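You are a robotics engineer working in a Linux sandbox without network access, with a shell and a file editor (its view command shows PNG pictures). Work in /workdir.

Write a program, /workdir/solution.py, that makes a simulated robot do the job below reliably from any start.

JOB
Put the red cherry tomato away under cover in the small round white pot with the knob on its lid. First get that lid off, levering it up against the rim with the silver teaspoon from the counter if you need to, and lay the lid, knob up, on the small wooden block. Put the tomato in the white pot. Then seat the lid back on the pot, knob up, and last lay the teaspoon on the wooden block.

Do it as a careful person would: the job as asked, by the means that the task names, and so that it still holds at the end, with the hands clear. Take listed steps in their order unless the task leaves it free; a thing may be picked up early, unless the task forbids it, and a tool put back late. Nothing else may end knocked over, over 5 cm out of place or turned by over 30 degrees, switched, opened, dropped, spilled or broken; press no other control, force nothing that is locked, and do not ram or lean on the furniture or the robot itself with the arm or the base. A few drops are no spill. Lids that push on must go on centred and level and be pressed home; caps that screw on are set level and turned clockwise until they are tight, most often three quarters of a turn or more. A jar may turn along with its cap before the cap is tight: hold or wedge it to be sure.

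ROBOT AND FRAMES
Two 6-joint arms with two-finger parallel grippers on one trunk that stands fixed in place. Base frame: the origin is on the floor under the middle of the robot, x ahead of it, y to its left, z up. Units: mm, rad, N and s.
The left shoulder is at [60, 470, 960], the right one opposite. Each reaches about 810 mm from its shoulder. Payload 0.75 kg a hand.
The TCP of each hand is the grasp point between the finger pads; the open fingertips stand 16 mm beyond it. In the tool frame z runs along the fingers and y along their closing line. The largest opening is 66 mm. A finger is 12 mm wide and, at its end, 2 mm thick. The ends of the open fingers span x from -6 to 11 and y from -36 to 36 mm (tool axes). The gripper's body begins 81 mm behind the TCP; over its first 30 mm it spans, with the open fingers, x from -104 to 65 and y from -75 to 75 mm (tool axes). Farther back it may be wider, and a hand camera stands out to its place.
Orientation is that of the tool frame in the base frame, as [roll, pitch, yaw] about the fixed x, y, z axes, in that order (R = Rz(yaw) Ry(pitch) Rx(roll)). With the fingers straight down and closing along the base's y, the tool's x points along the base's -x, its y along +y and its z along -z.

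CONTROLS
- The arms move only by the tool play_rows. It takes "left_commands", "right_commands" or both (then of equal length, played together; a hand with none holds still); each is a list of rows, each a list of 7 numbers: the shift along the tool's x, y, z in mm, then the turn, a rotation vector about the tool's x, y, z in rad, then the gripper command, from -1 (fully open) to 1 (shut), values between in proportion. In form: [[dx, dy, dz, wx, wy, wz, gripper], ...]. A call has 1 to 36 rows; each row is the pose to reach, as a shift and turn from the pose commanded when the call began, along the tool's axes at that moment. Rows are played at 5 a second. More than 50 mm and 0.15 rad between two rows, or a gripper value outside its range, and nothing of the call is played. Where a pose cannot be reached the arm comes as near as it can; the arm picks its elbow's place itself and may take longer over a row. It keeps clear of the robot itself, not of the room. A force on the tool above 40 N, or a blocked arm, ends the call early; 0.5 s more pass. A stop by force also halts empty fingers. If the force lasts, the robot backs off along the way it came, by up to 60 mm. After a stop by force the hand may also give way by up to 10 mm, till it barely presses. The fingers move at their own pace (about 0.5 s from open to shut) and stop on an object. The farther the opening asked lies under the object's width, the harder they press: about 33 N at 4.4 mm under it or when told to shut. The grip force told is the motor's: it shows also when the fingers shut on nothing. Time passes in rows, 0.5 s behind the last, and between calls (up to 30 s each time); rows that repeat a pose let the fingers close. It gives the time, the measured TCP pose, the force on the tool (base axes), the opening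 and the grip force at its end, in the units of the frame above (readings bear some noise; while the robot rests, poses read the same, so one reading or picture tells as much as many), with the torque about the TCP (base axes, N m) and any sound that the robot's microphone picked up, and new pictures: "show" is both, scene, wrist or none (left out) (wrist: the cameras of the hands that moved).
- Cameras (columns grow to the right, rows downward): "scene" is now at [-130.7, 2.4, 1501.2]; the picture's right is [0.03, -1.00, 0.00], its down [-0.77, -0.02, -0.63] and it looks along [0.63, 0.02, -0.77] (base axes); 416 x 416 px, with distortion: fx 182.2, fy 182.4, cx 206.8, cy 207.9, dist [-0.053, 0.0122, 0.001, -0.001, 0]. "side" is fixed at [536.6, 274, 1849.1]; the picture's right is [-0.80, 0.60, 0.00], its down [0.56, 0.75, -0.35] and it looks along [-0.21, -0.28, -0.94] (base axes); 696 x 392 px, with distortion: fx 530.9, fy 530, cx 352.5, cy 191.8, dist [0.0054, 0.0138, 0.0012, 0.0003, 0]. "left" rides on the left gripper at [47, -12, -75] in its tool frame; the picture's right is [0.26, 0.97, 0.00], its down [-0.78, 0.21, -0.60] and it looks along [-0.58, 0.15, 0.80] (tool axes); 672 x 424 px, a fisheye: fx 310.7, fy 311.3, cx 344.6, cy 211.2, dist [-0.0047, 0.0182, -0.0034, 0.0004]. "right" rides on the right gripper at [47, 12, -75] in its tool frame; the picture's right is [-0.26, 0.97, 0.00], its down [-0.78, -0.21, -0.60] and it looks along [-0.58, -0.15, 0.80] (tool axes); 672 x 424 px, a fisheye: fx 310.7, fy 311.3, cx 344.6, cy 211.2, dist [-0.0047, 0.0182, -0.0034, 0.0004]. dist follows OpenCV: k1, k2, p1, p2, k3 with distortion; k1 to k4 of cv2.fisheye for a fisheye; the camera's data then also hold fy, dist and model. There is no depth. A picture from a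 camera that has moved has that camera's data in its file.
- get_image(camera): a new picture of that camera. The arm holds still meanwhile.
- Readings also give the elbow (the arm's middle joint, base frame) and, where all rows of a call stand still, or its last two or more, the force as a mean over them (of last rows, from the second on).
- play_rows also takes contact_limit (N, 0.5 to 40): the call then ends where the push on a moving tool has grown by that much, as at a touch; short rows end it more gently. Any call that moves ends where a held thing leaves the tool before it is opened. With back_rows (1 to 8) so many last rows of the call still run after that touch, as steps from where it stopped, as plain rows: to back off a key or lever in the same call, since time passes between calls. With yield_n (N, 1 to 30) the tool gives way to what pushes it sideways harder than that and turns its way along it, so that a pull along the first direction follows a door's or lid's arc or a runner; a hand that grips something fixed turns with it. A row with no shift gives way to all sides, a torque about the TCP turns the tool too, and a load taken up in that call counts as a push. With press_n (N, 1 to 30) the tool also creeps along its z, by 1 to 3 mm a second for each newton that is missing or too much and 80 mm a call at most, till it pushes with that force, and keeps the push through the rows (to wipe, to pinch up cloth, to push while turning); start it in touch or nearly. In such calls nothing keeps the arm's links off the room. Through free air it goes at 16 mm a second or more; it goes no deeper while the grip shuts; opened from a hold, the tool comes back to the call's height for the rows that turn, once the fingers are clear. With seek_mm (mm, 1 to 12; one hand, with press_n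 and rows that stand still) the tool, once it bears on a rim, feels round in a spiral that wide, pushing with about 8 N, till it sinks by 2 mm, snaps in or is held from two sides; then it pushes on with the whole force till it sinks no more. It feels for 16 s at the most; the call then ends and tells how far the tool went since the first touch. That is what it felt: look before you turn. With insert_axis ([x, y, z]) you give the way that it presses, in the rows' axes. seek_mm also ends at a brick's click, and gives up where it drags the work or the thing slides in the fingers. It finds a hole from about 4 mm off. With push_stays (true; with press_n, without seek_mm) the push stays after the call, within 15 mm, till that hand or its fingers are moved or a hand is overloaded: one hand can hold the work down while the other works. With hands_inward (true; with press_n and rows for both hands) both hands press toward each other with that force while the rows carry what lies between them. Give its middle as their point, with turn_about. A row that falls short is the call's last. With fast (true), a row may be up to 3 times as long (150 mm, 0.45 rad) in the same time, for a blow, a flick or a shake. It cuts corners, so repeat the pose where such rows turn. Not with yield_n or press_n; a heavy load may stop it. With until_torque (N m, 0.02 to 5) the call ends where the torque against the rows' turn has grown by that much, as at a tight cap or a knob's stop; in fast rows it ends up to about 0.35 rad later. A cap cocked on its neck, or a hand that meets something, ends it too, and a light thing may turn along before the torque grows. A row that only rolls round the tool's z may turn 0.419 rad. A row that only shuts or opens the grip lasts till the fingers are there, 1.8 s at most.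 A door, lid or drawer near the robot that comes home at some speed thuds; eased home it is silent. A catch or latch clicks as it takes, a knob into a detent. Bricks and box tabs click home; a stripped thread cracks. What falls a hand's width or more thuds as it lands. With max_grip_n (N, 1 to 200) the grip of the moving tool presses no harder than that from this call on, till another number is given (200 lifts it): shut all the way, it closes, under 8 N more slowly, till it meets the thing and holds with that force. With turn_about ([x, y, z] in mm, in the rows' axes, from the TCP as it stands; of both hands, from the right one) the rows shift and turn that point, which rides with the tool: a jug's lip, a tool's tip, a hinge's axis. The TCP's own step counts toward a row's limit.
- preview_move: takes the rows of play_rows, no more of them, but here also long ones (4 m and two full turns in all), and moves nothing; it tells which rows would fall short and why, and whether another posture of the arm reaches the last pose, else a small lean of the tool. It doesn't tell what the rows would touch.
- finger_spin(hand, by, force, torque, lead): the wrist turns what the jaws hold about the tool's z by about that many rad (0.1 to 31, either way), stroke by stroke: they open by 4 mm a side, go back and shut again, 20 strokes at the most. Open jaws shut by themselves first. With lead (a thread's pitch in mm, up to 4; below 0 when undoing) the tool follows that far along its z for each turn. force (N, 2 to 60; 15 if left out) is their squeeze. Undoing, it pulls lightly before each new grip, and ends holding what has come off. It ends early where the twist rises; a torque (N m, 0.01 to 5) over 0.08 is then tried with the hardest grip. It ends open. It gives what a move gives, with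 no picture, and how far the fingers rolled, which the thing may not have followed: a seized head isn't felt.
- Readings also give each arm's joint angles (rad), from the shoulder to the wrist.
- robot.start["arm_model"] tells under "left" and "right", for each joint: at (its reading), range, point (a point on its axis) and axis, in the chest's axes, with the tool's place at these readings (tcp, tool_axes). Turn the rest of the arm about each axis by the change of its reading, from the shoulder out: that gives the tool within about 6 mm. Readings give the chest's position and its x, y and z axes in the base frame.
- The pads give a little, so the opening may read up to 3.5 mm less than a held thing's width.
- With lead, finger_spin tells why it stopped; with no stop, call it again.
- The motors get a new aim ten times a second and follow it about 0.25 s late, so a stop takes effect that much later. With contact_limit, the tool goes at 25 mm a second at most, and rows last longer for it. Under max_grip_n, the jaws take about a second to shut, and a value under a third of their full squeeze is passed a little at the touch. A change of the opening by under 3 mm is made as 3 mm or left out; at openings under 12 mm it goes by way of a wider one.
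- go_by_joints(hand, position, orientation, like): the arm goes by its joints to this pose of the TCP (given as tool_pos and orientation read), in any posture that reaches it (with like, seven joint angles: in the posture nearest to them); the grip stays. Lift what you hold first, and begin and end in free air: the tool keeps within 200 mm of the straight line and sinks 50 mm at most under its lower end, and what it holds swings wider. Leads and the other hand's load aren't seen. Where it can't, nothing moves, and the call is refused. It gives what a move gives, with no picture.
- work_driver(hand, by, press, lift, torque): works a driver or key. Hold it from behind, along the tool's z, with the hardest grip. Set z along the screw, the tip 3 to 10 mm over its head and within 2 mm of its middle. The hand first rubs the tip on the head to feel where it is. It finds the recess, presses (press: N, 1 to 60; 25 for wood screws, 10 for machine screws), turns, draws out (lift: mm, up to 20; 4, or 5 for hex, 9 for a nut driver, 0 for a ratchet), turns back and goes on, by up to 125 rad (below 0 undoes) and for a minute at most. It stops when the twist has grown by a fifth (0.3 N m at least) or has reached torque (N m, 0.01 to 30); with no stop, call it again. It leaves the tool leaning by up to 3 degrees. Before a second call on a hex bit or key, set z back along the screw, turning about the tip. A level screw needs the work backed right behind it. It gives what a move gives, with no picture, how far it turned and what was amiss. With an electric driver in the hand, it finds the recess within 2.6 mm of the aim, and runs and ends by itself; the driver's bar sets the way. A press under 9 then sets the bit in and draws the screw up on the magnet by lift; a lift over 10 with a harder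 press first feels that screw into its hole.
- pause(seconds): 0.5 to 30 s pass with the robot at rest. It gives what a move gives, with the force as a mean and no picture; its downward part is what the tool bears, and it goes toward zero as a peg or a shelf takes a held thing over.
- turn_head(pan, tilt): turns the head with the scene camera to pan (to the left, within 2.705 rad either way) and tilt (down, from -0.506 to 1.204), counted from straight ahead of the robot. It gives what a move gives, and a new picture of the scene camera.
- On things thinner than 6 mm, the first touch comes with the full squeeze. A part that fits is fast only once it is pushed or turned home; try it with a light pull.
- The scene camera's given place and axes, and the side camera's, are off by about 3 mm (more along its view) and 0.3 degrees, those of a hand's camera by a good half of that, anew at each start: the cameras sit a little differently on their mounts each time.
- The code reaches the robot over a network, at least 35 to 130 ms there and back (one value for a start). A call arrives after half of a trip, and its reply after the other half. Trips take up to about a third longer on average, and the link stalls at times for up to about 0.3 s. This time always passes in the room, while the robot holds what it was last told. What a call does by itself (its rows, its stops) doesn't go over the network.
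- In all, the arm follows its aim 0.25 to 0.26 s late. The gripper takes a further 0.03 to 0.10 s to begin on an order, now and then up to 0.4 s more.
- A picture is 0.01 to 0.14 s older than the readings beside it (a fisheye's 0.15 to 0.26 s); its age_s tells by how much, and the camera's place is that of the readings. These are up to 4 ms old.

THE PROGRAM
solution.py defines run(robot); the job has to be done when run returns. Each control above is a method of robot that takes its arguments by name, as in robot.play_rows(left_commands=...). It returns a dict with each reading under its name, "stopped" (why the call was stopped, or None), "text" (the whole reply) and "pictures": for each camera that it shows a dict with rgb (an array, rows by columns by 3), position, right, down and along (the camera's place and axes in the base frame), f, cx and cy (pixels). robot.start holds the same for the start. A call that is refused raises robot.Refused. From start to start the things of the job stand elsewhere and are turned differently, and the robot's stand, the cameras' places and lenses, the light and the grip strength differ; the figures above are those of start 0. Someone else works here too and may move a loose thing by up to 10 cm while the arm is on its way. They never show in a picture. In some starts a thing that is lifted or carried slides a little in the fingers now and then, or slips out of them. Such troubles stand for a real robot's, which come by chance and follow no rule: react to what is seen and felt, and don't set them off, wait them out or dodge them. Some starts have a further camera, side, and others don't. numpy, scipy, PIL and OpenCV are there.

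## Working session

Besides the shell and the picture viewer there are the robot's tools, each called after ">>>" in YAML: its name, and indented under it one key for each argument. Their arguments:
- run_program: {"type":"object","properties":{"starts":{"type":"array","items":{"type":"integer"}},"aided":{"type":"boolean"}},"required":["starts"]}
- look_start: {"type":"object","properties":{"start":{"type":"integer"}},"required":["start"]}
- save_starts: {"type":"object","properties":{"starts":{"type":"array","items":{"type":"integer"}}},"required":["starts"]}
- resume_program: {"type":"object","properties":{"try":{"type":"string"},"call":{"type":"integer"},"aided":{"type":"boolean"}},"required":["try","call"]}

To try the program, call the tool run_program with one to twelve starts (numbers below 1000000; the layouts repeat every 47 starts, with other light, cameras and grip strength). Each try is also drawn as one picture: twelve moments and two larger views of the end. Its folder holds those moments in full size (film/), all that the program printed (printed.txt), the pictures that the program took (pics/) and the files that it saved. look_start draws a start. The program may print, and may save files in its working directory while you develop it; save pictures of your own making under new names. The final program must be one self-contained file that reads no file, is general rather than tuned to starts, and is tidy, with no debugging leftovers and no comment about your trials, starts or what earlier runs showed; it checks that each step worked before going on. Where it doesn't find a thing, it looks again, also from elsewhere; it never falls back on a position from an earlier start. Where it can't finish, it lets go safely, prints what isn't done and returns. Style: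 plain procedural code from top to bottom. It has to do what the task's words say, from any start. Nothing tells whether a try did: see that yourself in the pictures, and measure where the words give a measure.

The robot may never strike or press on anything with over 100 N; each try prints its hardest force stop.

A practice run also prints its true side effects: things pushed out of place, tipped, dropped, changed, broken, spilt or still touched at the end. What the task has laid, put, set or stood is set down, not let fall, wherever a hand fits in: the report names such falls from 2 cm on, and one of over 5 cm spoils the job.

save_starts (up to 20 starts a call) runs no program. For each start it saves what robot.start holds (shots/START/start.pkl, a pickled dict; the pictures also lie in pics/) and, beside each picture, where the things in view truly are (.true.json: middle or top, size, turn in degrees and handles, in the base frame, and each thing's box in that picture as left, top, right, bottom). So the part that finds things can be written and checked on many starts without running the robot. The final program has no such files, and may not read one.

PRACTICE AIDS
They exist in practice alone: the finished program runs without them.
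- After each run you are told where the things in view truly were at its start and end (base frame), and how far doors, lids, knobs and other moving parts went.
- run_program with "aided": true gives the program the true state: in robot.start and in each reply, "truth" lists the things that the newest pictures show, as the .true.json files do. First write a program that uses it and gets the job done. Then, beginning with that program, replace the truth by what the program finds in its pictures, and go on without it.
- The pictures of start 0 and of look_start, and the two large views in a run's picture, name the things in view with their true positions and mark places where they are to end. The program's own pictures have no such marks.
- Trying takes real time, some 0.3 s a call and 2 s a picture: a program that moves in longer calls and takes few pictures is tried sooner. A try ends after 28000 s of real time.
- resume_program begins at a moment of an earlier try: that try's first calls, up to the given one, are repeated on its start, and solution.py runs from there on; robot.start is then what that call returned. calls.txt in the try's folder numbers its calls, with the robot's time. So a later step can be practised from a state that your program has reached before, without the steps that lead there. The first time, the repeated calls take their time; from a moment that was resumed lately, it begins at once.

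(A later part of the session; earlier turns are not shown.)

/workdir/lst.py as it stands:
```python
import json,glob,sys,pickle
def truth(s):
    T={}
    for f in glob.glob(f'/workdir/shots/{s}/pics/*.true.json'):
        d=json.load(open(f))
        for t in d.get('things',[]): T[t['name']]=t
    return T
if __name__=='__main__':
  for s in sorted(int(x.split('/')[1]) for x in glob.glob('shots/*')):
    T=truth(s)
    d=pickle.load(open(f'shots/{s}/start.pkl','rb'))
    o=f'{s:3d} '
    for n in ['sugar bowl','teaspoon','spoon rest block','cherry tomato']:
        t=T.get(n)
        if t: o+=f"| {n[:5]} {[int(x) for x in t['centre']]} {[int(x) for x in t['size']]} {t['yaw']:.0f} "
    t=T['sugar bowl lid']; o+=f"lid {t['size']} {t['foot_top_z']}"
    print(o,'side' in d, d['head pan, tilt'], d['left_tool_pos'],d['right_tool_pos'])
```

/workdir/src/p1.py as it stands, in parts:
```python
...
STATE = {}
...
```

```bash
cd /workdir; sed -n 290,560p src/p3.py
```

```text
def resting_places():
    """Free spots on the counter for the held thing, as (strain, its pose, the tool's pose).

    A thing that is held from too far aside to be set level is set on its far edge, and sinks from there.
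    """
    name, hand = STATE["held"], STATE["holder"]
    fingers = STATE["in_hand"][1][2]
    tipped = about_y(max(0, np.arccos(-fingers[2]) - 1)) @ about_z(-heading(fingers))
    points, options = np.concatenate(SHAPES[name])[::3], []
    for place in lattice(STATE["front"] + np.arange(25, 210, 20), np.arange(-160, 260, 20), [COUNTER]):
        fitting = []
        for yaw in np.radians(np.arange(0, 360, 15)):
            pose, foot = resting(name, place, about_z(yaw) @ tipped), place + points @ about_z(yaw - heading(fingers)).T
            tool = compose(pose, inverse(STATE["in_hand"]))
            if in_range(joints_for(hand, *tool)) and foot[:, 0].min() > STATE["front"] and clearance(foot) > 18:
                fitting.append((strain(hand, tool, name, ()), pose, tool))
        options += sorted(fitting, key=lambda option: option[0])[:None if name == "spoon" else 1]
    options = [option for option in options if option[0] < np.inf]
    if not options:
        raise RuntimeError(f"there is no free spot for the {name}")
    return options


def stopover(name, goal):
    """The tool's pose that rests the held thing on a free spot from where a new hold reaches the goal."""
    hand, rated = nearer_hand(goal), []
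    for cost, pose, tool in sorted(resting_places(), key=lambda o: o[0] + length(o[1][0] - SHOULDERS[hand]) / 150):
        rated.append((cost + choose_hold(name, pose, goal, [hand])[0], tool))
        if sum(total < HOPELESS for total, _ in rated) == 15:
            break
    return min(rated, key=lambda option: option[0])[1]


# ---------------------------------------------------------------- picking up and putting down

def approach(name, goal):
    """Brings an open hand close to the thing, looking on the way; gives the hand and its pose for the grip."""
    for _ in range(5):
        cost, hand, hold = choose_hold(name, pose_of(name), goal)
        if cost == np.inf:
            raise RuntimeError(f"no hand can reach the {name}")
        STATE["trying"] = (name, hand, hold[1])
        park(other_than(hand))
        set_fingers(hand, GRIPS[name]["gap"])
        travel(hand, backed_off(hand, hold_pose(name, hand, hold)))
        if look(hand, name) < 25:
            travel(hand, shifted(hold_pose(name, hand, hold), [0, 0, -35]))
            if look(hand, name) < 8:
                return hand, hold_pose(name, hand, hold)
    raise RuntimeError(f"the {name} does not stay in its place")


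def backed_off(hand, pose):
    """A free pose behind this one, from which the hand's camera shows what lay between the fingers."""
    poses = [within_reach(hand, raised(shifted(pose, [37, 0, -100]), height)) for height in range(0, 101, 20)]
    return next((pose for pose in poses if room_at(hand, pose) > 20), poses[-1])


def pick_up(name, goal):
    grip, (hand, grasp) = GRIPS[name], approach(name, goal)
    pose = frame_of(name, pose_of(name), hand)
    if name == "spoon":
        touch_down(hand, grasp, 4)
    else:
        settle(hand, grasp, 2.5)
    set_fingers(hand, 0, grip["force"])
    STATE["poses"].pop(name, None)
    STATE["covered"] &= name != "lid"
    if not grip["widths"][0] < opening(hand) < grip["widths"][1]:
        raise RuntimeError(f"the fingers have missed the {name}")
    back = inverse(true_pose(hand))
    centring = compose(back, shifted(grasp, pad_point(name)))[0] * [0, 1, 0]
    origin, rotation = compose(back, pose)
    STATE.update(held=name, holder=hand, in_hand=(origin - centring, rotation), trying=None)
    go(hand, raised(true_pose(hand), 25))
    check_hold(take_view(hand))


def over(pose):
    """Where the hand waits just before it brings its load to the pose."""
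    return raised(shifted(pose, [0, 0, -35]) if STATE["held"] == "tomato" else pose, 22)


def line_up(name, goal):
    """Looks at the goal from beside it and from over it; gives the tool's pose there, or None if out of reach."""
    hand = STATE["holder"]

    def target():
        cost, pose = easiest(hand, goal_poses(name, goal, hand, STATE["in_hand"]), name, (goal,))
        return pose if cost < np.inf else None

    for _ in range(5):
        if target() is None:
            return None
        (position, rotation), here = over(target()), true_pose(hand)[0]
        offsets = lattice((-130, -100, -70, 0, 70), (-125, -70, -35, 0, 35, 70, 125), (0, 15, 40))
        spots = position + offsets @ about_z(heading(-rotation[:, 0])).T
        # The load stays low, on a short way, and well back from the counter's edge.
        detours = (length(spots - here) + length(spots - position) + 3 * offsets[:, 2]
                   + 8 * np.maximum(0, STATE["front"] + 80 - spots[:, 0]))
        options = [(detour / 600, (position, rotation)) for detour, position in zip(detours, spots)]
        travel(hand, viewpoint(hand, points_of(goal), 0.8 if (name, goal) == ("lid", "pot") else 0.4, options))
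        if look(hand, goal) < 30 and target() is not None:
            travel(hand, over(target()))
            if look(hand, goal) < 8:
                return target()
    raise RuntimeError(f"the {goal} does not stay in its place")


def let_go(hand, name):
    """Opens the fingers and draws the hand back to where its camera shows the thing."""
    set_fingers(hand, GRIPS[name]["gap"])
    STATE["held"] = None
    start = true_pose(hand)
    go(hand, shifted(start, [0, 0, -25]))
    travel(hand, backed_off(hand, start))


def set_down(pose, floor):
    """Rests the held thing on the floor, lets go of it and looks at it."""
    name, hand = STATE["held"], STATE["holder"]
    touch_down(hand, pose, 4)
    stands_at(name, pose_of(name), floor)
    if floor > COUNTER:
        may_have_shifted("block")
    let_go(hand, name)
    look(hand, name)


def put_aside(pose=None):
    """Rests the held thing on the counter, at the nearest free spot unless the tool's pose is given."""
    hand = STATE["holder"]
    if pose is None:
        pose = min(resting_places(), key=lambda option: option[0] + length(option[2][0] - true_pose(hand)[0]) / 100)[2]
    travel(hand, raised(pose, 22))
    set_down(pose, COUNTER)


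def bring(name, goal):
    """Takes the thing over its goal, changing holds on the counter if need be; gives the tool's pose at the goal."""
    for _ in range(4):
        for thing in ("pot", goal, name):
            find(thing)
        if not STATE["held"]:
            pick_up(name, goal)
        pose = line_up(name, goal)
        if pose is not None:
            return pose
        put_aside(stopover(name, goal))
    raise RuntimeError(f"no hand can bring the {name} to the {goal}")


def may_have_shifted(name):
    stands_at(name, pose_of(name), COUNTER, doubt=6)


# ---------------------------------------------------------------- the steps of the job

def take_stock(_):
    """Finds the things on the counter; nothing is ever put down nearer to its edge than they stand."""
    for hand in HANDS:
        park(hand)
    survey(take_view("scene"), ["pot", "block", "tomato", "spoon", "crock"])
    for name in ("pot", "block", "tomato", "spoon"):
        find(name)
    STATE["front"] = min(points_of(name)[:, 0].min() for name in STATE["poses"])


def lay_on_block(name):
    set_down(bring(name, "block"), COUNTER + BLOCK_HEIGHT)
    origin = pose_of(name)[0]
    if origin[2] < COUNTER + 20 or not over_block(origin, 25):
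        raise RuntimeError(f"the {name} does not lie well on the block")


def put_in_pot(name):
    may_have_shifted("pot")
    if name not in STATE["poses"] and not STATE["held"] and tomato_in_pot():
        return
    pose = bring(name, "pot")
    hand, way_out = STATE["holder"], over(pose)
    go(hand, pose)
    set_fingers(hand, opening(hand) + 7)
    STATE["held"] = None
    go(hand, way_out)
    may_have_shifted("pot")
    if not tomato_in_pot():
        raise RuntimeError("the tomato is not to be seen in the pot")


def seat_on_pot(name):
    pose = bring(name, "pot")
    hand = STATE["holder"]
    aim = settle(hand, raised(pose, 13), 1)
    go(hand, raised(aim, -19))
    check_hold(take_view(hand))
    origin, rotation = pose_of(name)
    if abs(origin[2] - COUNTER - LID_SEAT) > 2.5 or tilt(rotation) > 0.045:
        may_have_shifted("pot")
        raise RuntimeError("the lid has not gone into the pot's mouth")
    STATE["covered"] = True
    may_have_shifted("pot")
    let_go(hand, name)
    look(hand, "pot")


def recover():
    """Lifts the hands off whatever they touch, and notes a thing that is no longer held."""
    name = STATE["held"]
    if name and opening(STATE["holder"]) < GRIPS[name]["widths"][0]:
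        STATE["held"] = None
    for hand in HANDS:
        STATE["covariance"][slot(hand), slot(hand)] += np.diag(0.2 * OFFSET_SPREAD) ** 2
        if true_pose(hand)[0][2] < 1120:
            if not STATE["held"] and STATE["grips"][hand] == 1:
                set_fingers(hand, opening(hand) + 20)
            go(hand, raised(true_pose(hand), 35))
        anchor(hand, *tool_pose(hand, read_joints(hand)))
    STATE["upset"] = False


def withdraw(_):
    if STATE["held"]:
        put_aside()
    for hand in HANDS:
        park(hand)


STEPS = [(take_stock, None, "finding the things"),
         (lay_on_block, "lid", "laying the lid on the block"),
         (put_in_pot, "tomato", "putting the tomato in the pot"),
         (seat_on_pot, "lid", "seating the lid on the pot"),
         (lay_on_block, "spoon", "laying the teaspoon on the block")]


def attempt(step, name, words):
    """Tries a step until it has worked, or has failed too often."""
    for _ in range(6):
        try:
            if STATE["upset"]:
                recover()
            step(name)
            return True
        except Exception as trouble:
            STATE.update(upset=True, failed=STATE["failed"] + [STATE["trying"]], trying=None)
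            print(f"{words}: {trouble}")
    return False


def run(robot):
    begin(robot)
    steps = list(STEPS)
    while steps and attempt(*steps[0]):
        steps.pop(0)
    attempt(withdraw, None, "taking the hands away")
    for _, _, words in steps:
        print("not done:", words)
```

```bash
cd /workdir; cat dev/dbg.py dev/drop.py dev/build.sh; cat dev/mock.py
```

```text
# ======================================================== development logging
import pickle as _pickle, copy as _copy, time as _time, traceback as _tb
np.set_printoptions(suppress=True, linewidth=220)
_NM = {'pot': 'sugar bowl', 'block': 'spoon rest block', 'tomato': 'cherry tomato', 'spoon': 'teaspoon', 'crock': 'salt crock', 'lid': 'sugar bowl lid'}
_D = {'views': [], 'truth': {}, 'calls': 0, 'moves': []}
_F = open('dbg.txt', 'w')
def dbg(*a):
    print(f"[{_D['calls']:3d}]", *a, file=_F, flush=True)

class _Robot:
    def __init__(self, robot):
        self._r = robot; self.start = robot.start; self.Refused = robot.Refused; self._t(robot.start)
    def _t(self, r):
        for x in r.get('truth') or []: _D['truth'][x['name']] = x
    def __getattr__(self, n):
        f = getattr(self._r, n)
        def g(**kw):
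            r = f(**kw); _D['calls'] += 1; self._t(r)
            if r.get('stopped'): dbg('   STOPPED', r['stopped'], '|', r['text'][:300].replace('\n', ' '))
            for k in r:
                if 'sound' in k and r[k]: dbg('   SOUND', r[k])
            return r
        return g

def _wrap(name, before=None, after=None):
    f = globals()[name]
    def g(*a, **k):
        if before: before(*a, **k)
        r = f(*a, **k)
        if after: after(r, *a, **k)
        return r
    globals()[name] = g

def _snap():
    return _copy.deepcopy({k: ({a: b for a, b in v.items() if a not in ('pictures', 'truth', 'arm_model')} if k == 'readings' else v) for k, v in STATE.items() if k != 'robot'})

def _tv(view, camera):
    view['id'] = len(_D['views'])
    pic = {k: view[k] for k in ('position', 'right', 'down', 'along', 'f', 'fy', 'cx', 'cy', 'dist', 'model')}
    _D['views'].append({'camera': camera, 'pic': pic, 'png': cv2.imencode('.png', np.asarray(view['rgb']))[1], 'state': _snap(), 'truth': _copy.deepcopy(_D['truth']), 'fits': [], 'call': _D['calls']})
    dbg(f"VIEW {view['id']} {camera}", *( [true_pose(camera)[0].round(1), f"lean {180-np.degrees(tilt(true_pose(camera)[1])):.0f}"] if camera in HANDS else []))
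_wrap('take_view', after=_tv)

def _terr(name, pose):
    t = _D['truth'].get(_NM[name])
    if not t: return ''
    c = pose[0] + pose[1] @ [0, 0, t['size'][2] / 2 if name != 'spoon' else 3.5]
    o = f"err {(c - t['centre']).round(1)}" + (f" tt{t['tilt']}" if t.get('tilt') else '')
    if name in HALF_TURNS: o += f" {(np.degrees(heading(pose[1][:,0]))-t['yaw']+90*HALF_TURNS[name])%(180*HALF_TURNS[name])-90*HALF_TURNS[name]:.0f}deg"
    return o

def _draw(view, name, pose, ok):
    if 'id' in view:
        _D['views'][view['id']]['fits'].append((name, project(view, outline(shape(name), pose, view['eye'], 90)[0]), ok))

def _learn(r, view, name, fitted):
    _draw(view, name, STATE['poses'][name] if r else fitted['pose'], r)
    dbg(f"   {name:6s} q{fitted['quality']:.2f} s{fitted['share']:.2f} at {STATE['poses'][name][0].round(1)}", _terr(name, STATE['poses'][name]), '' if r else 'REJECTED')
_wrap('learn', after=_learn)

def _fit(r, view, name, guess, cov):
    _D['fit'] = r
_wrap('fit', after=_fit)

def _hold(r, view):
    n = STATE['held']; f = _D['fit']; _draw(view, n, pose_of(n), True)
    g = compose(STATE['in_hand'], (GRIPS[n]['height'] * UP, np.eye(3)))[0]
    dbg(f"   HOLD {n}", f and f"q{f['quality']:.2f} s{f['share']:.2f}", 'grip pt', g.round(1), 'up', STATE['in_hand'][1][:, 2].round(3), f"tilt {np.degrees(tilt(pose_of(n)[1])):.1f}", 'at', pose_of(n)[0].round(1), _terr(n, pose_of(n)), 'w', opening(STATE['holder']))
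_wrap('check_hold', after=_hold)

def _follow(r, hand, path, step):
    p = tool_pose(hand, path[-1])[0]; R = STATE['readings']
    e = (true_joints(hand) - path[-1]) * 1000
    dbg(f"  move {hand} n{len(path)} to {p.round(1)} e {(true_pose(hand)[0]-p).round(1)} dq {e.round().astype(int)} s {STATE['senses'][hand].astype(int)} F {np.round(R[hand+'_ft_force'])}")
    _D['moves'].append((hand, read_joints(hand), STATE['aims'][hand].copy(), STATE['senses'][hand].copy(), path[-1] - STATE['offsets'][hand][:6], len(path), True, STATE['held']))
_wrap('follow', after=_follow)
_wrap('set_fingers', after=lambda r, hand, gap, force=25: dbg(f"  fingers {hand} {gap:.0f} -> {opening(hand)} f {STATE['readings'][hand+'_grip_force']}"))
_wrap('tomato_in_pot', after=lambda r: dbg('IN POT', r))
_wrap('stopover', after=lambda r, *a: dbg('STOPOVER', r[0].round()))
def _choose(r, name, pose, goal, hands=None):
    if hands or r[1] is None: return
    t = compose(frame_of(name, pose, r[1]), r[2])
    dbg('CHOOSE', name, goal, f"{r[0]:.2f}", r[1], f"lean {180-np.degrees(tilt(r[2][1])):.0f} world {180-np.degrees(tilt(t[1])):.0f} pad", shifted(r[2], pad_point(name))[0].round(), 'q', joints_for(r[1], *t).round(2))
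_wrap('choose_hold', after=_choose)
_wrap('spot_fallen', after=lambda r, v, name, c: dbg('FALLEN', name, f"{r[0]:.2f}", r[1] and (r[1][0].round(), round(np.degrees(tilt(r[1][1]))), _terr(name, r[1]), _D['truth'][_NM[name]].get('tilt'))))
for _n in ('pick_up', 'line_up', 'set_down', 'put_aside', 'views_around', 'recover', 'feel_around', 'touch_down', 'seat_on_pot', 'put_in_pot'):
    if _n in globals(): _wrap(_n, before=lambda *a, _n=_n: dbg(_n.upper(), *[x for x in a if isinstance(x, (str, list))][:2]))

_run = run
def run(robot):
    t0 = _time.process_time()
    try:
        _run(_Robot(robot))
    except Exception:
        dbg(_tb.format_exc()); print(_tb.format_exc()[-600:])
    finally:
        dbg('END', STATE['readings'].get('clock'), 'cpu', round(_time.process_time() - t0), {h: (STATE['offsets'][h] * ([1000] * 6 + [1] * 3)).round() for h in HANDS})
        _D.pop('fit', None)
        _pickle.dump(_D, open('log.pkl', 'wb'))

_print = print
def print(*a, **k):
    _print(*a, **k)
    if not k: dbg('PRINT', *a)
    import sys
    e = sys.exc_info()[1]
    if not k and e is not None and type(e) is not RuntimeError: dbg(_tb.format_exc()); _print('BUG Error', repr(e)[:200])


# ======================================================== development: let the lid go once on its way
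_G = {'left': 1, 'from': None}
_getattr = _Robot.__getattr__
def _getattr2(self, n):
    f = _getattr(self, n)
    if n != 'play_rows': return f
    def g(**kw):
        hand = 'left' if 'left_commands' in kw else 'right'; rows = kw[hand + '_commands']
        if STATE['held'] == 'lid' and _G['left'] and 'block' in STATE['poses'] and 'pot' in STATE['poses']:
            if _G['from'] is None:
                _G['from'] = pose_of('lid')[0]
                rng = np.random.default_rng(int(sum(self.start['left_joint angles']) * 1e4 + np.asarray(self.start['pictures']['scene']['rgb']).sum()))
                _G['at'] = rng.uniform(12, length(pose_of('pot')[0] - pose_of('block')[0]) - 25)
            base = tool_pose(hand, STATE['aims'][hand] + STATE['offsets'][hand][:6])
            for k, row in enumerate(rows):
                if length((base[0] + base[1] @ row[:3] - _G['from'])[:2]) > _G['at']:
                    _G['left'] -= 1; _G['from'] = None
                    f(**{hand + '_commands': rows[:k + 1] + [rows[k][:6] + [-0.2]] * 3})
                    r = f(**{hand + '_commands': [[0, 0, 0, 0, 0, 0, 1]] * 4})
                    dbg('INDUCED DROP at', round(_G['at']), true_pose(hand)[0].round())
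                    return {**r, 'stopped': 'induced drop'}
        return f(**kw)
    return g
_Robot.__getattr__ = _getattr2
#!/bin/bash
cd /workdir
if [ "$1" = final ]; then cat src/p1.py src/p2.py src/p3.py > solution.py; else cat src/p1.py src/p2.py src/p3.py dev/dbg.py > solution.py; fi
python3 -c "import ast;ast.parse(open('/workdir/solution.py').read())" && wc -l solution.py
"""Kinematic stand-in for the robot, to exercise the program's logic offline.  usage: mock.py starts [seed] [trouble]"""
import sys,os,time,pickle,types,traceback; sys.path.insert(0,'/workdir')
import numpy as np, cv2
from lst import truth
from scipy.spatial.transform import Rotation
SRC=''.join(open(f'/workdir/src/{p}.py').read() for p in ('p1','p2','p3'))
G=types.ModuleType('g'); exec(SRC,G.__dict__)
NM={'pot':'sugar bowl','block':'spoon rest block','tomato':'cherry tomato','spoon':'teaspoon','crock':'salt crock','lid':'sugar bowl lid'}
COL={'pot':(245,245,245),'lid':(250,250,250),'block':(232,190,120),'tomato':(200,52,25),'spoon':(190,190,197),'crock':(200,25,35)}
class Refused(Exception): pass
class Mock:
    Refused=Refused
    def __init__(s,start,seed,trouble):
        s.rng=r=np.random.default_rng(seed); s.trouble=trouble; d=pickle.load(open(f'/workdir/shots/{start%20}/start.pkl','rb')); T=truth(start%20)
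        s.P={n:(np.r_[T[NM[n]]['centre'][:2],915.],G.about_z(np.radians(T[NM[n]]['yaw']))) for n in NM if NM[n] in T}
        s.P.setdefault('crock',(s.P['pot'][0]+[160,-210,0],np.eye(3)))
        if start>=100:
            q=np.random.default_rng(start); pot=np.array([q.uniform(405,575),q.uniform(0,135),915.])
            if pot[0]>520: pot[1]=q.uniform(0,80)
            s.P={'pot':(pot,np.eye(3)),'crock':(pot+[160,-210,0],np.eye(3))}
            for n,lo,hi,c in(('block',(-75,138),(40,225),25),('spoon',(-115,-182),(-43,-37),28),('tomato',(-90,-400),(70,-114),30)):
                while 1:
                    p=(pot+np.r_[q.uniform(lo,hi),0],G.about_z(q.uniform(0,6.28))); pts=p[0]+np.concatenate(G.SHAPES[n])@p[1].T
                    G.STATE.update(poses=s.P,held=None,covered=False)
                    if G.clearance(pts)>c and pts[:,0].min()>pot[0]-165 and p[0][0]<560: s.P[n]=p; break
        s.P['lid']=(s.P['pot'][0]+[0,0,58],np.eye(3)); s.P0=dict(s.P)
        s.off={h:r.normal(size=6)*G.OFFSET_SPREAD[:6]*.8 for h in G.HANDS}
        G.STATE['readings']=d; s.q={h:G.read_joints(h) for h in G.HANDS}; s.aim=dict(s.q); s.w={h:66. for h in G.HANDS}
        s.cam={c:{k:v for k,v in p.items() if k!='rgb'} for c,p in d['pictures'].items()}; s.size={c:np.asarray(p['rgb']).shape for c,p in d['pictures'].items()}
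        s.mount={h:G.compose(G.inverse(G.tool_pose(h,s.q[h])),(np.array(s.cam[h]['position']),np.array([s.cam[h][k] for k in('right','down','along')]).T)) for h in G.HANDS}
        s.held=None; s.clock=0; s.events=[]; s.moved=0; s.slips=0; s.start=s.reply(); s.start['pictures']={}
    def tool(s,h): return G.tool_pose(h,s.q[h]+s.off[h])
    def reply(s,stopped=None):
        o={'stopped':stopped,'clock':round(s.clock,1),'text':''}
        for h in G.HANDS:
            a=(s.q[h]-[0,.1965,-.1965,0,0,0])*([-1,1,1,-1,1,-1] if h=='left' else np.ones(6))
            o.update({h+'_joint angles':np.insert(a,2,0).round(3).tolist(),h+'_gripper_width':s.w[h],h+'_ft_force':[0,0,0],h+'_grip_force':0})
        o['truth']=[{'name':NM[n],'size':[0,0,2*z],'centre':p[0]+p[1][:,2]*z,'yaw':np.degrees(G.heading(p[1][:,0]))} for n,p in s.P.items() for z in [3.5 if n=='spoon' else 0]]
        return o
    def floor(s,n,p):
        d=G.length((p-s.P['pot'][0])[:2]); l=abs((p-s.P['block'][0])@s.P['block'][1])
        if n=='tomato' and d<34 and not s.covered(): return 923
        if n=='lid' and d<25: return 973 if d<3 else 980
        return 955 if l[0]<70 and l[1]<40 else 915
    def covered(s): return G.length(s.P['lid'][0]-s.P['pot'][0]-[0,0,58])<10
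    def drop(s,slip=False):
        n=s.held[1]; p,R=s.P[n]; s.held=None; p=p.copy()
        if slip and n=='tomato' and s.floor(n,p)!=923: p[:2]+=s.rng.normal(size=2)*30; p[0]=max(p[0],s.P0['spoon'][0][0]-40)
        z=s.floor(n,p); d=(p-s.P['pot'][0])*[1,1,0]; need={'lid':86,'tomato':61,'spoon':60}[n]
        if z in(915,955) and G.length(d)<need: p=p+G.unit(d)*(need-G.length(d)); z=s.floor(n,p)
        if z==973: p[:2]=s.P['pot'][0][:2]
        if z==923: p[:2]=s.P['pot'][0][:2]+14*G.unit(s.rng.normal(size=2))
        if p[2]-z>(45 if z==923 else 20) or slip: s.events.append(f"{'slip' if slip else 'FALL'} {n} {p[2]-z:.0f}->{z}")
        s.P[n]=(np.r_[p[:2],z],G.about_z(G.heading(R[:,0]))); 
    def move(s,h,aim):
        s.aim[h]=aim; q0=s.q[h]
        s.q[h]=np.clip(q0,aim-G.friction_lag(aim,np.ones(6)),aim-G.friction_lag(aim,-np.ones(6))) 
        for _ in range(40):
            t=s.tool(h); low=G.hand_points(t,s.w[h])[:,2].min()-915
            if s.held and s.held[0]==h:
                n=s.held[1]; s.P[n]=G.compose(t,s.held[2]); low=min(low,s.P[n][0][2]-s.floor(n,s.P[n][0])+(9 if n=='tomato' else 0))
            if low>-.2: break
            s.q[h]=s.q[h]-[0,.001,0,0,0,0]
        G.STATE.update(poses={k:v for k,v in s.P.items() if k in('pot','block','crock')},held=None,covered=False)
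        if G.clearance(G.hand_points(t,s.w[h])+[0,0,4],('pot',) if s.w[h]<40 and G.length((t[0]-s.P['pot'][0])[:2])<35 else ())==0 and 'BUMP' not in s.events[-1:]: s.events.append('BUMP'); s.bump=(h,t[0].round().tolist(),float(s.w[h]),s.held and s.held[1],round(s.clock))
        return G.length(s.q[h]-q0)>1e-3
    def play_rows(s,left_commands=None,right_commands=None,max_grip_n=None):
        h='left' if left_commands else 'right'; rows=np.array(left_commands or right_commands); base=G.tool_pose(h,s.aim[h]); last=np.zeros(7)
        assert 1<=len(rows)<=36
        for row in rows:
            if G.length(row[:3]-last[:3])>50 or G.length(G.turn_vector(G.turn(last[3:6]).T@G.turn(row[3:6])))>.15: raise Refused('row too long')
            last=row
        for row in rows:
            s.clock+=.2; moving=s.move(h,G.joints_for(h,*G.compose(base,(row[:3],G.turn(row[3:6]))))); w=33*(1-row[6]); t=s.tool(h)
            mine=s.held and s.held[0]==h
            if mine and w>s.w[h]: s.drop()
            elif mine:
                if moving and s.slips<2 and s.P[s.held[1]][0][2]>s.floor(s.held[1],t[0])+10 and s.rng.random()<s.trouble*.012:
                    s.drop(True); s.slips+=1; s.w[h]=0.; s.aim[h]=s.q[h]; return s.reply('the held thing left the tool')
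                continue
            elif w<s.w[h]:
                for n,wd in(('lid',18.5),('tomato',27.5),('spoon',9.5)):
                    g=(s.P[n][0]+G.GRIPS[n]['height']*G.UP-t[0])@t[1]
                    if w<wd<s.w[h] and (abs(g[0]-2)<8 or n=="spoon" and abs(g[1])<8 and abs(((t[0]+17*t[1][:,2]-s.P[n][0])@s.P[n][1])[0])<65) and abs(g[1])<s.w[h]/2 and (t[0][2]+17*t[1][2,2]-s.P[n][0][2]<8 if n=="spoon" else 0<g[2]<16):
                        s.P[n]=(s.P[n][0]-g[1]*t[1][:,1],s.P[n][1]); s.held=(h,n,G.compose(G.inverse(t),s.P[n])); w=wd
            s.w[h]=w
            if moving and s.moved<2 and s.rng.random()<s.trouble*.002: s.shove()
        s.clock+=.7
        return s.reply()
    def shove(s):
        n=s.rng.choice(['pot','block','tomato','spoon']); d=np.r_[s.rng.uniform(-70,70,2),0]
        if s.P[n][0][2]!=915 or s.held and s.held[1]==n or min(G.length(s.tool(h)[0]-s.P[n][0]-e) for h in G.HANDS for e in(0,d))<130: return
        G.STATE.update(poses={k:v for k,v in s.P.items() if k!=n and v[0][2]==915},held=None,covered=False)
        pts=s.P[n][0]+d+np.concatenate(G.SHAPES[n])@s.P[n][1].T
        if G.clearance(pts)<15 or pts[:,0].min()<s.P0['spoon'][0][0]-70 or pts[:,1].max()>340: return
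        for k in ('lid','tomato','spoon'):
            if k!=n and not(s.held and s.held[1]==k) and s.P[k][0][2]in{'pot':(923,973),'block':(955,)}.get(n,()): s.P[k]=(s.P[k][0]+d,s.P[k][1])
        s.P[n]=(s.P[n][0]+d,s.P[n][1]); s.moved+=1; s.events.append(f'moved {n} {d[:2].round()}')
    def go_by_joints(s,hand,position,orientation):
        s.move(hand,G.joints_for(hand,np.array(position),Rotation.from_euler('xyz',orientation).as_matrix())); s.clock+=2; return s.reply()
    def get_image(s,camera):
        c=dict(s.cam[camera]); v={'dist':np.zeros(5),'model':'radial','fy':c['f'],**c}
        if camera in G.HANDS:
            e,A=G.compose(G.tool_pose(camera,s.q[camera]),s.mount[camera]); c.update(position=e,right=A[:,0],down=A[:,1],along=A[:,2])
            v['eye'],v['axes']=G.compose(s.tool(camera),s.mount[camera])
        else: v['eye'],v['axes']=np.array(c['position'])+[2,-2,1],np.array([c['right'],c['down'],c['along']]).T
        H,W,_=s.size[camera]; im=np.full((2*H,2*W,3),(60,65,62),np.uint8); items=[]
        def px(p): return ((G.project(v,p)+.25)*2*16).clip(-3e4,6e4).astype(np.int32)
        def add(pts,col,d=None):
            if ((pts-v['eye'])@v['axes'][:,2]).min()>1: items.append((d or G.length(pts.mean(0)-v['eye']),px(pts),col))
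        for n,(p,R) in s.P.items():
            d=G.length(p-v['eye'])-(p[2]-915)*2
            if n=='tomato' and p[2]==923: continue
            for part in G.SHAPES[n]:
                if n in('block','spoon'):
                    hull=part[G.ConvexHull(part).vertices] if 0 else part; part=np.concatenate([part,G.fill(part[::max(1,len(part)//12)],6)])
                add(p+part@R.T,COL[n],d)
            if n=='pot':
                add(p+G.lathe([(34.5,65)]),(175,175,175),d-.1)
                t=s.P['tomato'][0]+[0,0,13.6]; k=(980-t[2])/(v['eye'][2]-t[2]+1e-9); m=t+k*(v['eye']-t)
                if t[2]==936.6 and G.length((m-p)[:2])<36: add(s.P['tomato'][0]+G.SHAPES['tomato'][0],COL['tomato'],d-.2)
        for h in G.HANDS:
            t=s.tool(h)
            for part in G.FINGER:
                for f in G.both_fingers(G.fill(part,4),s.w[h]): add(t[0]+f@t[1].T,(45,45,45),-500 if h==camera else None)
        for d,p,col in sorted(items,key=lambda i:-i[0]): cv2.fillConvexPoly(im,cv2.convexHull(p),col,cv2.LINE_AA,4)
        c['rgb']=cv2.GaussianBlur(cv2.resize(im,(W,H),interpolation=cv2.INTER_AREA),(3,3),.6); s.clock+=.2
        return {**s.reply(),'pictures':{camera:c}}
    def verdict(s):
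        z={n:float(s.P[n][0][2]) for n in('lid','tomato','spoon')}
        return 'OK  ' if z=={'lid':973,'tomato':923,'spoon':955} and not s.held else f'FAIL {z}'
if __name__=='__main__':
    seed=int(sys.argv[2]) if len(sys.argv)>2 else 0; trouble=float(sys.argv[3]) if len(sys.argv)>3 else 0
    for st in eval(f'np.r_[{sys.argv[1]}]'):
        os.makedirs(f'/tmp/mock/m{st}',exist_ok=True); os.chdir(f'/tmp/mock/m{st}')
        M=types.ModuleType('m'); out=[]; M.print=lambda *a,**k: print(*a,**k) if k else out.append(' '.join(map(str,a)))
        exec(compile(SRC+open('/workdir/dev/dbg.py').read(),'solution.py','exec'),M.__dict__)
        r=Mock(st,seed*100+st,trouble); t0=time.time(); M.run(r)
        out=[o for o in out if 'held thing left' not in o]
        if r.events[-1:]==['BUMP'] and r.bump[2]==30 and r.bump[3] is None and r.events.count('BUMP')==1: r.events.pop(); r.bump=''
        if r.verdict()[0]=='O' and not out and not any(e[:4] in('BUMP','FALL') for e in r.events): print(st,end=' ',flush=True); os.remove('log.pkl'); continue
        print(); print(st,r.verdict(),f'{r.clock:.0f}s real {time.time()-t0:.0f}',r.events,getattr(r,'bump',''),[o[-330:] if 'Error' in o else o.split(': ',1)[-1][-45:] for o in out][:8],flush=True)
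```

```bash
cd /workdir; python3 - <<'E'
s=open('src/p3.py').read()
s=s.replace('''            STATE.update(upset=True, failed=STATE["failed"] + [STATE["trying"]], trying=None)
''','''            if STATE["trying"]:
                STATE["failed"].append(STATE["trying"])
            STATE.update(upset=True, trying=None)
''')
open('src/p3.py','w').write(s)
E
(timeout 560 python3 dev/mock.py 0:20 4 0.7 > /tmp/m1.txt 2>&1 &) ; timeout 560 python3 dev/mock.py 100:120 > /tmp/m2.txt 2>&1; sleep 5; cut -c1-420 /tmp/m1.txt; echo; cut -c1-420 /tmp/m2.txt
```

```text
0 FAIL {'lid': 973.0, 'tomato': 923.0, 'spoon': 915.0} 183s real 22 ['slip tomato 80->923', 'slip spoon 74->915']  ['no hand can reach the spoon', 'no hand can reach the spoon', 'no hand can reach the spoon', 'no hand can reach the spoon', 'no hand can reach the spoon', 'laying the teaspoon on the block']
1 2 3 4 5 6 7 8 9 10 11 12 

100 101 102 103 104 105 106 107 108 109 110 111 112 113 114 115 116 117 118 119 
```

```bash
cd /workdir; sleep 100; cut -c1-420 /tmp/m1.txt; cat src/p1.py src/p2.py src/p3.py dev/dbg.py dev/drop.py > solution.py; python3 -c "import ast;ast.parse(open('/workdir/solution.py').read())"; pkill -f mock.py
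```

```text
0 FAIL {'lid': 973.0, 'tomato': 923.0, 'spoon': 915.0} 183s real 22 ['slip tomato 80->923', 'slip spoon 74->915']  ['no hand can reach the spoon', 'no hand can reach the spoon', 'no hand can reach the spoon', 'no hand can reach the spoon', 'no hand can reach the spoon', 'laying the teaspoon on the block']
1 2 3 4 5 6 7 8 9 10 11 12 13 14 15 
```

>>> run_program:
  starts: [95,96,98,99,101,102,103,104]
  aided: true

```text
start 95: the program ran to its end; ended at 666 s after 287 calls; force stops 0; side effects: none; picture: runs/014_start95/film.png
truly, at the start (base frame, mm): sugar bowl lid middle [540.0, 31.0, 991.0], turned -90.0 degrees; spoon rest block middle [544.0, 199.0, 935.0], turned 113.0 degrees; cherry tomato middle [458.0, -266.0, 929.0], turned -75.0 degrees; sugar bowl middle [540.0, 31.0, 947.0], turned -90.0 degrees; teaspoon middle [446.0, -64.0, 918.0], turned 19.0 degrees
truly, at the end (base frame, mm): sugar bowl lid middle [537.0, 30.0, 991.0], turned -130.0 degrees; spoon rest block middle [540.0, 197.0, 935.0], turned 114.0 degrees; cherry tomato middle [545.0, 27.0, 937.0], turned -18.0 degrees; sugar bowl middle [537.0, 30.0, 947.0], turned -94.0 degrees; teaspoon middle [543.0, 196.0, 958.0], turned 123.0 degrees; front right burner knob middle [328.0, 520.0, 855.0], turned to 0.0 degrees (shut 0.0, open 180.0); back right burner knob middle [328.0, 620.0, 855.0], turned to 0.0 degrees (shut 0.0, open 180.0)
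truly, parts that move: front right burner knob turns from 0 (shut) to 180 (open) degrees: 0 at the start, 0 to 0 on the way, 0 at the end; back right burner knob turns from 0 (shut) to 180 (open) degrees: 0 at the start, 0 to 0 on the way, 0 at the end; wide chest top drawer slides from 0 (shut) to 418 (open) mm: 0 at the start, 0 to 0 on the way, 0 at the end; wide chest middle drawer slides from 0 (shut) to 418 (open) mm: 0 at the start, 0 to 0 on the way, 0 at the end
laying the lid on the block: the left arm was stopped: induced drop
seating the lid on the pot: the lid has not gone into the pot's mouth
seating the lid on the pot: the lid has not gone into the pot's mouth
seating the lid on the pot: the lid has not gone into the pot's mouth
seating the lid on the pot: the lid has not gone into the pot's mouth
laying the teaspoon on the block: the fingers have missed the spoon
laying the teaspoon on the block: the fingers have missed the spoon
laying the teaspoon on the block: the fingers have missed the spoon
laying the teaspoon on the block: the spoon has slipped out of the fingers

start 96: the program ran to its end; ended at 281 s after 130 calls; force stops 0; side effects: none; picture: runs/014_start96/film.png
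truly, at the start (base frame, mm): sugar bowl lid middle [440.0, 38.0, 991.0], turned -90.0 degrees; spoon rest block middle [367.0, 261.0, 935.0], turned -21.0 degrees; cherry tomato middle [409.0, -138.0, 929.0], turned 37.0 degrees; sugar bowl middle [440.0, 38.0, 947.0], turned -90.0 degrees; teaspoon middle [335.0, 1.0, 918.0], turned -78.0 degrees; canister lid middle [600.0, -171.0, 1042.0], turned -90.0 degrees
truly, at the end (base frame, mm): sugar bowl lid middle [441.0, 36.0, 991.0], turned 163.0 degrees; spoon rest block middle [369.0, 267.0, 935.0], turned -19.0 degrees; cherry tomato middle [450.0, 52.0, 939.0], turned 45.0 degrees; sugar bowl middle [440.0, 36.0, 947.0], turned -90.0 degrees; teaspoon middle [372.0, 265.0, 958.0], turned -19.0 degrees; front right burner knob middle [228.0, 570.0, 855.0], turned to 0.0 degrees (shut 0.0, open 180.0); back right burner knob middle [228.0, 670.0, 855.0], turned to 0.0 degrees (shut 0.0, open 180.0); canister lid middle [600.0, -171.0, 1042.0], turned -90.0 degrees
truly, parts that move: front right burner knob turns from 0 (shut) to 180 (open) degrees: 0 at the start, 0 to 0 on the way, 0 at the end; back right burner knob turns from 0 (shut) to 180 (open) degrees: 0 at the start, 0 to 0 on the way, 0 at the end; wide chest top drawer slides from 0 (shut) to 418 (open) mm: 0 at the start, 0 to 0 on the way, 0 at the end
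laying the lid on the block: the left arm was stopped: induced drop

start 98: the program ran to its end; ended at 284 s after 132 calls; force stops 0; side effects: none; picture: runs/014_start98/film.png
truly, at the start (base frame, mm): sugar bowl lid middle [490.0, 97.0, 991.0], turned -90.0 degrees; spoon rest block middle [465.0, 238.0, 935.0], turned 54.0 degrees; cherry tomato middle [401.0, -230.0, 929.0], turned -51.0 degrees; sugar bowl middle [490.0, 97.0, 947.0], turned -90.0 degrees; teaspoon middle [405.0, 44.0, 918.0], turned -95.0 degrees; canister lid middle [650.0, -113.0, 1042.0], turned -90.0 degrees; salt crock middle [650.0, -113.0, 974.0], turned -90.0 degrees
truly, at the end (base frame, mm): sugar bowl lid middle [490.0, 97.0, 991.0], turned -93.0 degrees; spoon rest block middle [461.0, 241.0, 935.0], turned 54.0 degrees; cherry tomato middle [484.0, 113.0, 937.0], turned -56.0 degrees; sugar bowl middle [490.0, 97.0, 947.0], turned -90.0 degrees; teaspoon middle [463.0, 241.0, 958.0], turned 54.0 degrees; front right burner knob middle [278.0, 620.0, 855.0], turned to 0.0 degrees (shut 0.0, open 180.0); back right burner knob middle [278.0, 720.0, 855.0], turned to 0.0 degrees (shut 0.0, open 180.0)
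truly, parts that move: front right burner knob turns from 0 (shut) to 180 (open) degrees: 0 at the start, 0 to 0 on the way, 0 at the end; back right burner knob turns from 0 (shut) to 180 (open) degrees: 0 at the start, 0 to 0 on the way, 0 at the end; wide chest top drawer slides from 0 (shut) to 418 (open) mm: 0 at the start, 0 to 0 on the way, 0 at the end; wide chest middle drawer slides from 0 (shut) to 418 (open) mm: 0 at the start, 0 to 0 on the way, 0 at the end
laying the lid on the block: the left arm was stopped: induced drop

start 99: the program ran to its end; ended at 283 s after 131 calls; force stops 0; side effects: none; picture: runs/014_start99/film.png
truly, at the start (base frame, mm): sugar bowl lid middle [464.0, 100.0, 991.0], turned -90.0 degrees; spoon rest block middle [411.0, 239.0, 935.0], turned -82.0 degrees; cherry tomato middle [452.0, -187.0, 929.0], turned -98.0 degrees; sugar bowl middle [464.0, 100.0, 947.0], turned -90.0 degrees; teaspoon middle [379.0, 13.0, 918.0], turned -99.0 degrees
truly, at the end (base frame, mm): sugar bowl lid middle [464.0, 99.0, 991.0], turned -96.0 degrees; spoon rest block middle [411.0, 239.0, 935.0], turned -82.0 degrees; cherry tomato middle [474.0, 113.0, 938.0], turned -111.0 degrees; sugar bowl middle [464.0, 100.0, 947.0], turned -90.0 degrees; teaspoon middle [410.0, 239.0, 958.0], turned 99.0 degrees; front right burner knob middle [278.0, 570.0, 855.0], turned to 0.0 degrees (shut 0.0, open 180.0); back right burner knob middle [278.0, 670.0, 855.0], turned to 0.0 degrees (shut 0.0, open 180.0)
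truly, parts that move: front right burner knob turns from 0 (shut) to 180 (open) degrees: 0 at the start, 0 to 0 on the way, 0 at the end; back right burner knob turns from 0 (shut) to 180 (open) degrees: 0 at the start, 0 to 0 on the way, 0 at the end; wide chest top drawer slides from 0 (shut) to 418 (open) mm: 0 at the start, 0 to 0 on the way, 0 at the end
laying the lid on the block: the left arm was stopped: induced drop

start 101: the program ran to its end; ended at 298 s after 138 calls; force stops 0; side effects: none; picture: runs/014_start101/film.png
truly, at the start (base frame, mm): sugar bowl lid middle [410.0, 50.0, 991.0], turned -90.0 degrees; spoon rest block middle [449.0, 221.0, 935.0], turned -72.0 degrees; cherry tomato middle [449.0, -318.0, 929.0], turned -37.0 degrees; sugar bowl middle [410.0, 50.0, 947.0], turned -90.0 degrees; teaspoon middle [367.0, -83.0, 918.0], turned 167.0 degrees; canister lid middle [570.0, -159.0, 1042.0], turned -90.0 degrees; salt crock middle [570.0, -159.0, 974.0], turned -90.0 degrees
truly, at the end (base frame, mm): sugar bowl lid middle [410.0, 50.0, 991.0], turned -102.0 degrees; spoon rest block middle [450.0, 221.0, 935.0], turned -72.0 degrees; cherry tomato middle [424.0, 61.0, 938.0], turned -10.0 degrees; sugar bowl middle [410.0, 50.0, 947.0], turned -90.0 degrees; teaspoon middle [450.0, 215.0, 958.0], turned 106.0 degrees; front right burner knob middle [228.0, 520.0, 855.0], turned to 0.0 degrees (shut 0.0, open 180.0); back right burner knob middle [228.0, 620.0, 855.0], turned to 0.0 degrees (shut 0.0, open 180.0); canister lid middle [570.0, -159.0, 1042.0], turned -90.0 degrees; salt crock middle [570.0, -159.0, 974.0], turned -90.0 degrees
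truly, parts that move: front right burner knob turns from 0 (shut) to 180 (open) degrees: 0 at the start, 0 to 0 on the way, 0 at the end; back right burner knob turns from 0 (shut) to 180 (open) degrees: 0 at the start, 0 to 0 on the way, 0 at the end; wide chest top drawer slides from 0 (shut) to 418 (open) mm: 0 at the start, 0 to 0 on the way, 0 at the end; pot filler tap turns from 0 (shut) to 60 (open) degrees: 0 at the start, 0 to 0 on the way, 0 at the end; wide chest middle drawer slides from 0 (shut) to 418 (open) mm: 0 at the start, 0 to 0 on the way, 0 at the end
laying the lid on the block: the left arm was stopped: induced drop

start 102: the program ran to its end; ended at 281 s after 128 calls; force stops 0; side effects: none; picture: runs/014_start102/film.png
truly, at the start (base frame, mm): sugar bowl lid middle [490.0, 93.0, 991.0], turned -90.0 degrees; spoon rest block middle [504.0, 311.0, 935.0], turned 162.0 degrees; cherry tomato middle [400.0, -131.0, 929.0], turned 114.0 degrees; sugar bowl middle [490.0, 93.0, 947.0], turned -90.0 degrees; teaspoon middle [400.0, 23.0, 918.0], turned -90.0 degrees
truly, at the end (base frame, mm): sugar bowl lid middle [490.0, 93.0, 991.0], turned -87.0 degrees; spoon rest block middle [505.0, 315.0, 935.0], turned 161.0 degrees; cherry tomato middle [491.0, 88.0, 937.0], turned 121.0 degrees; sugar bowl middle [491.0, 92.0, 947.0], turned -90.0 degrees; teaspoon middle [507.0, 314.0, 958.0], turned -18.0 degrees; front right burner knob middle [278.0, 620.0, 855.0], turned to 0.0 degrees (shut 0.0, open 180.0); back right burner knob middle [278.0, 720.0, 855.0], turned to 0.0 degrees (shut 0.0, open 180.0)
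truly, parts that move: front right burner knob turns from 0 (shut) to 180 (open) degrees: 0 at the start, 0 to 0 on the way, 0 at the end; back right burner knob turns from 0 (shut) to 180 (open) degrees: 0 at the start, 0 to 0 on the way, 0 at the end; wide chest top drawer slides from 0 (shut) to 418 (open) mm: 0 at the start, 0 to 0 on the way, 0 at the end; wide chest middle drawer slides from 0 (shut) to 418 (open) mm: 0 at the start, 0 to 0 on the way, 0 at the end
laying the lid on the block: the left arm was stopped: induced drop

start 103: the program ran to its end; ended at 406 s after 175 calls; force stops 0; side effects: none; picture: runs/014_start103/film.png
truly, at the start (base frame, mm): sugar bowl lid middle [490.0, 74.0, 991.0], turned -90.0 degrees; spoon rest block middle [469.0, 257.0, 935.0], turned -101.0 degrees; cherry tomato middle [481.0, -192.0, 929.0], turned 168.0 degrees; sugar bowl middle [490.0, 74.0, 947.0], turned -90.0 degrees; teaspoon middle [439.0, -44.0, 918.0], turned -175.0 degrees
truly, at the end (base frame, mm): sugar bowl lid middle [490.0, 74.0, 991.0], turned -130.0 degrees; spoon rest block middle [469.0, 258.0, 935.0], turned -101.0 degrees; cherry tomato middle [484.0, 81.0, 937.0], turned 125.0 degrees; sugar bowl middle [490.0, 74.0, 947.0], turned -90.0 degrees; teaspoon middle [471.0, 260.0, 958.0], turned 81.0 degrees; front right burner knob middle [278.0, 570.0, 855.0], turned to 0.0 degrees (shut 0.0, open 180.0); back right burner knob middle [278.0, 670.0, 855.0], turned to 0.0 degrees (shut 0.0, open 180.0)
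truly, parts that move: front right burner knob turns from 0 (shut) to 180 (open) degrees: 0 at the start, 0 to 0 on the way, 0 at the end; back right burner knob turns from 0 (shut) to 180 (open) degrees: 0 at the start, 0 to 0 on the way, 0 at the end; wide chest top drawer slides from 0 (shut) to 418 (open) mm: 0 at the start, 0 to 0 on the way, 0 at the end; wide chest middle drawer slides from 0 (shut) to 418 (open) mm: 0 at the start, 0 to 0 on the way, 0 at the end
laying the lid on the block: the left arm was stopped: induced drop
laying the lid on the block: the lid is not where it was

start 104: the program ran to its end; ended at 483 s after 218 calls; force stops 0; side effects: none; picture: runs/014_start104/film.png
truly, at the start (base frame, mm): sugar bowl lid middle [571.0, 0.0, 991.0], turned -90.0 degrees; spoon rest block middle [506.0, 187.0, 935.0], turned -162.0 degrees; cherry tomato middle [542.0, -114.0, 929.0], turned 112.0 degrees; sugar bowl middle [571.0, 0.0, 947.0], turned -90.0 degrees; teaspoon middle [481.0, -70.0, 918.0], turned -90.0 degrees
truly, at the end (base frame, mm): sugar bowl lid middle [569.0, -3.0, 991.0], turned -129.0 degrees; spoon rest block middle [506.0, 187.0, 935.0], turned -162.0 degrees; cherry tomato middle [583.0, 10.0, 938.0], turned 140.0 degrees; sugar bowl middle [569.0, -2.0, 947.0], turned -89.0 degrees; teaspoon middle [510.0, 187.0, 958.0], turned 17.0 degrees; front right burner knob middle [378.0, 470.0, 855.0], turned to 0.0 degrees (shut 0.0, open 180.0); back right burner knob middle [378.0, 570.0, 855.0], turned to 0.0 degrees (shut 0.0, open 180.0)
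truly, parts that move: front right burner knob turns from 0 (shut) to 180 (open) degrees: 0 at the start, 0 to 0 on the way, 0 at the end; back right burner knob turns from 0 (shut) to 180 (open) degrees: 0 at the start, 0 to 0 on the way, 0 at the end; wide chest top drawer slides from 0 (shut) to 418 (open) mm: 0 at the start, 0 to 0 on the way, 0 at the end; wide chest middle drawer slides from 0 (shut) to 418 (open) mm: 0 at the start, 0 to 0 on the way, 0 at the end
laying the lid on the block: the left arm was stopped: induced drop
seating the lid on the pot: the lid has not gone into the pot's mouth
seating the lid on the pot: the lid has not gone into the pot's mouth
seating the lid on the pot: the lid has not gone into the pot's mouth
seating the lid on the pot: the lid has not gone into the pot's mouth
seating the lid on the pot: the lid has not gone into the pot's mouth
```

```bash
cd /workdir; grep -n -A400 "SEAT_ON_POT" runs/014_start104/dbg.txt | grep -v "^.*\(tomato\|spoon\|block\)  *q" | cut -c1-175 | head -110
```

```text
(no output)
```

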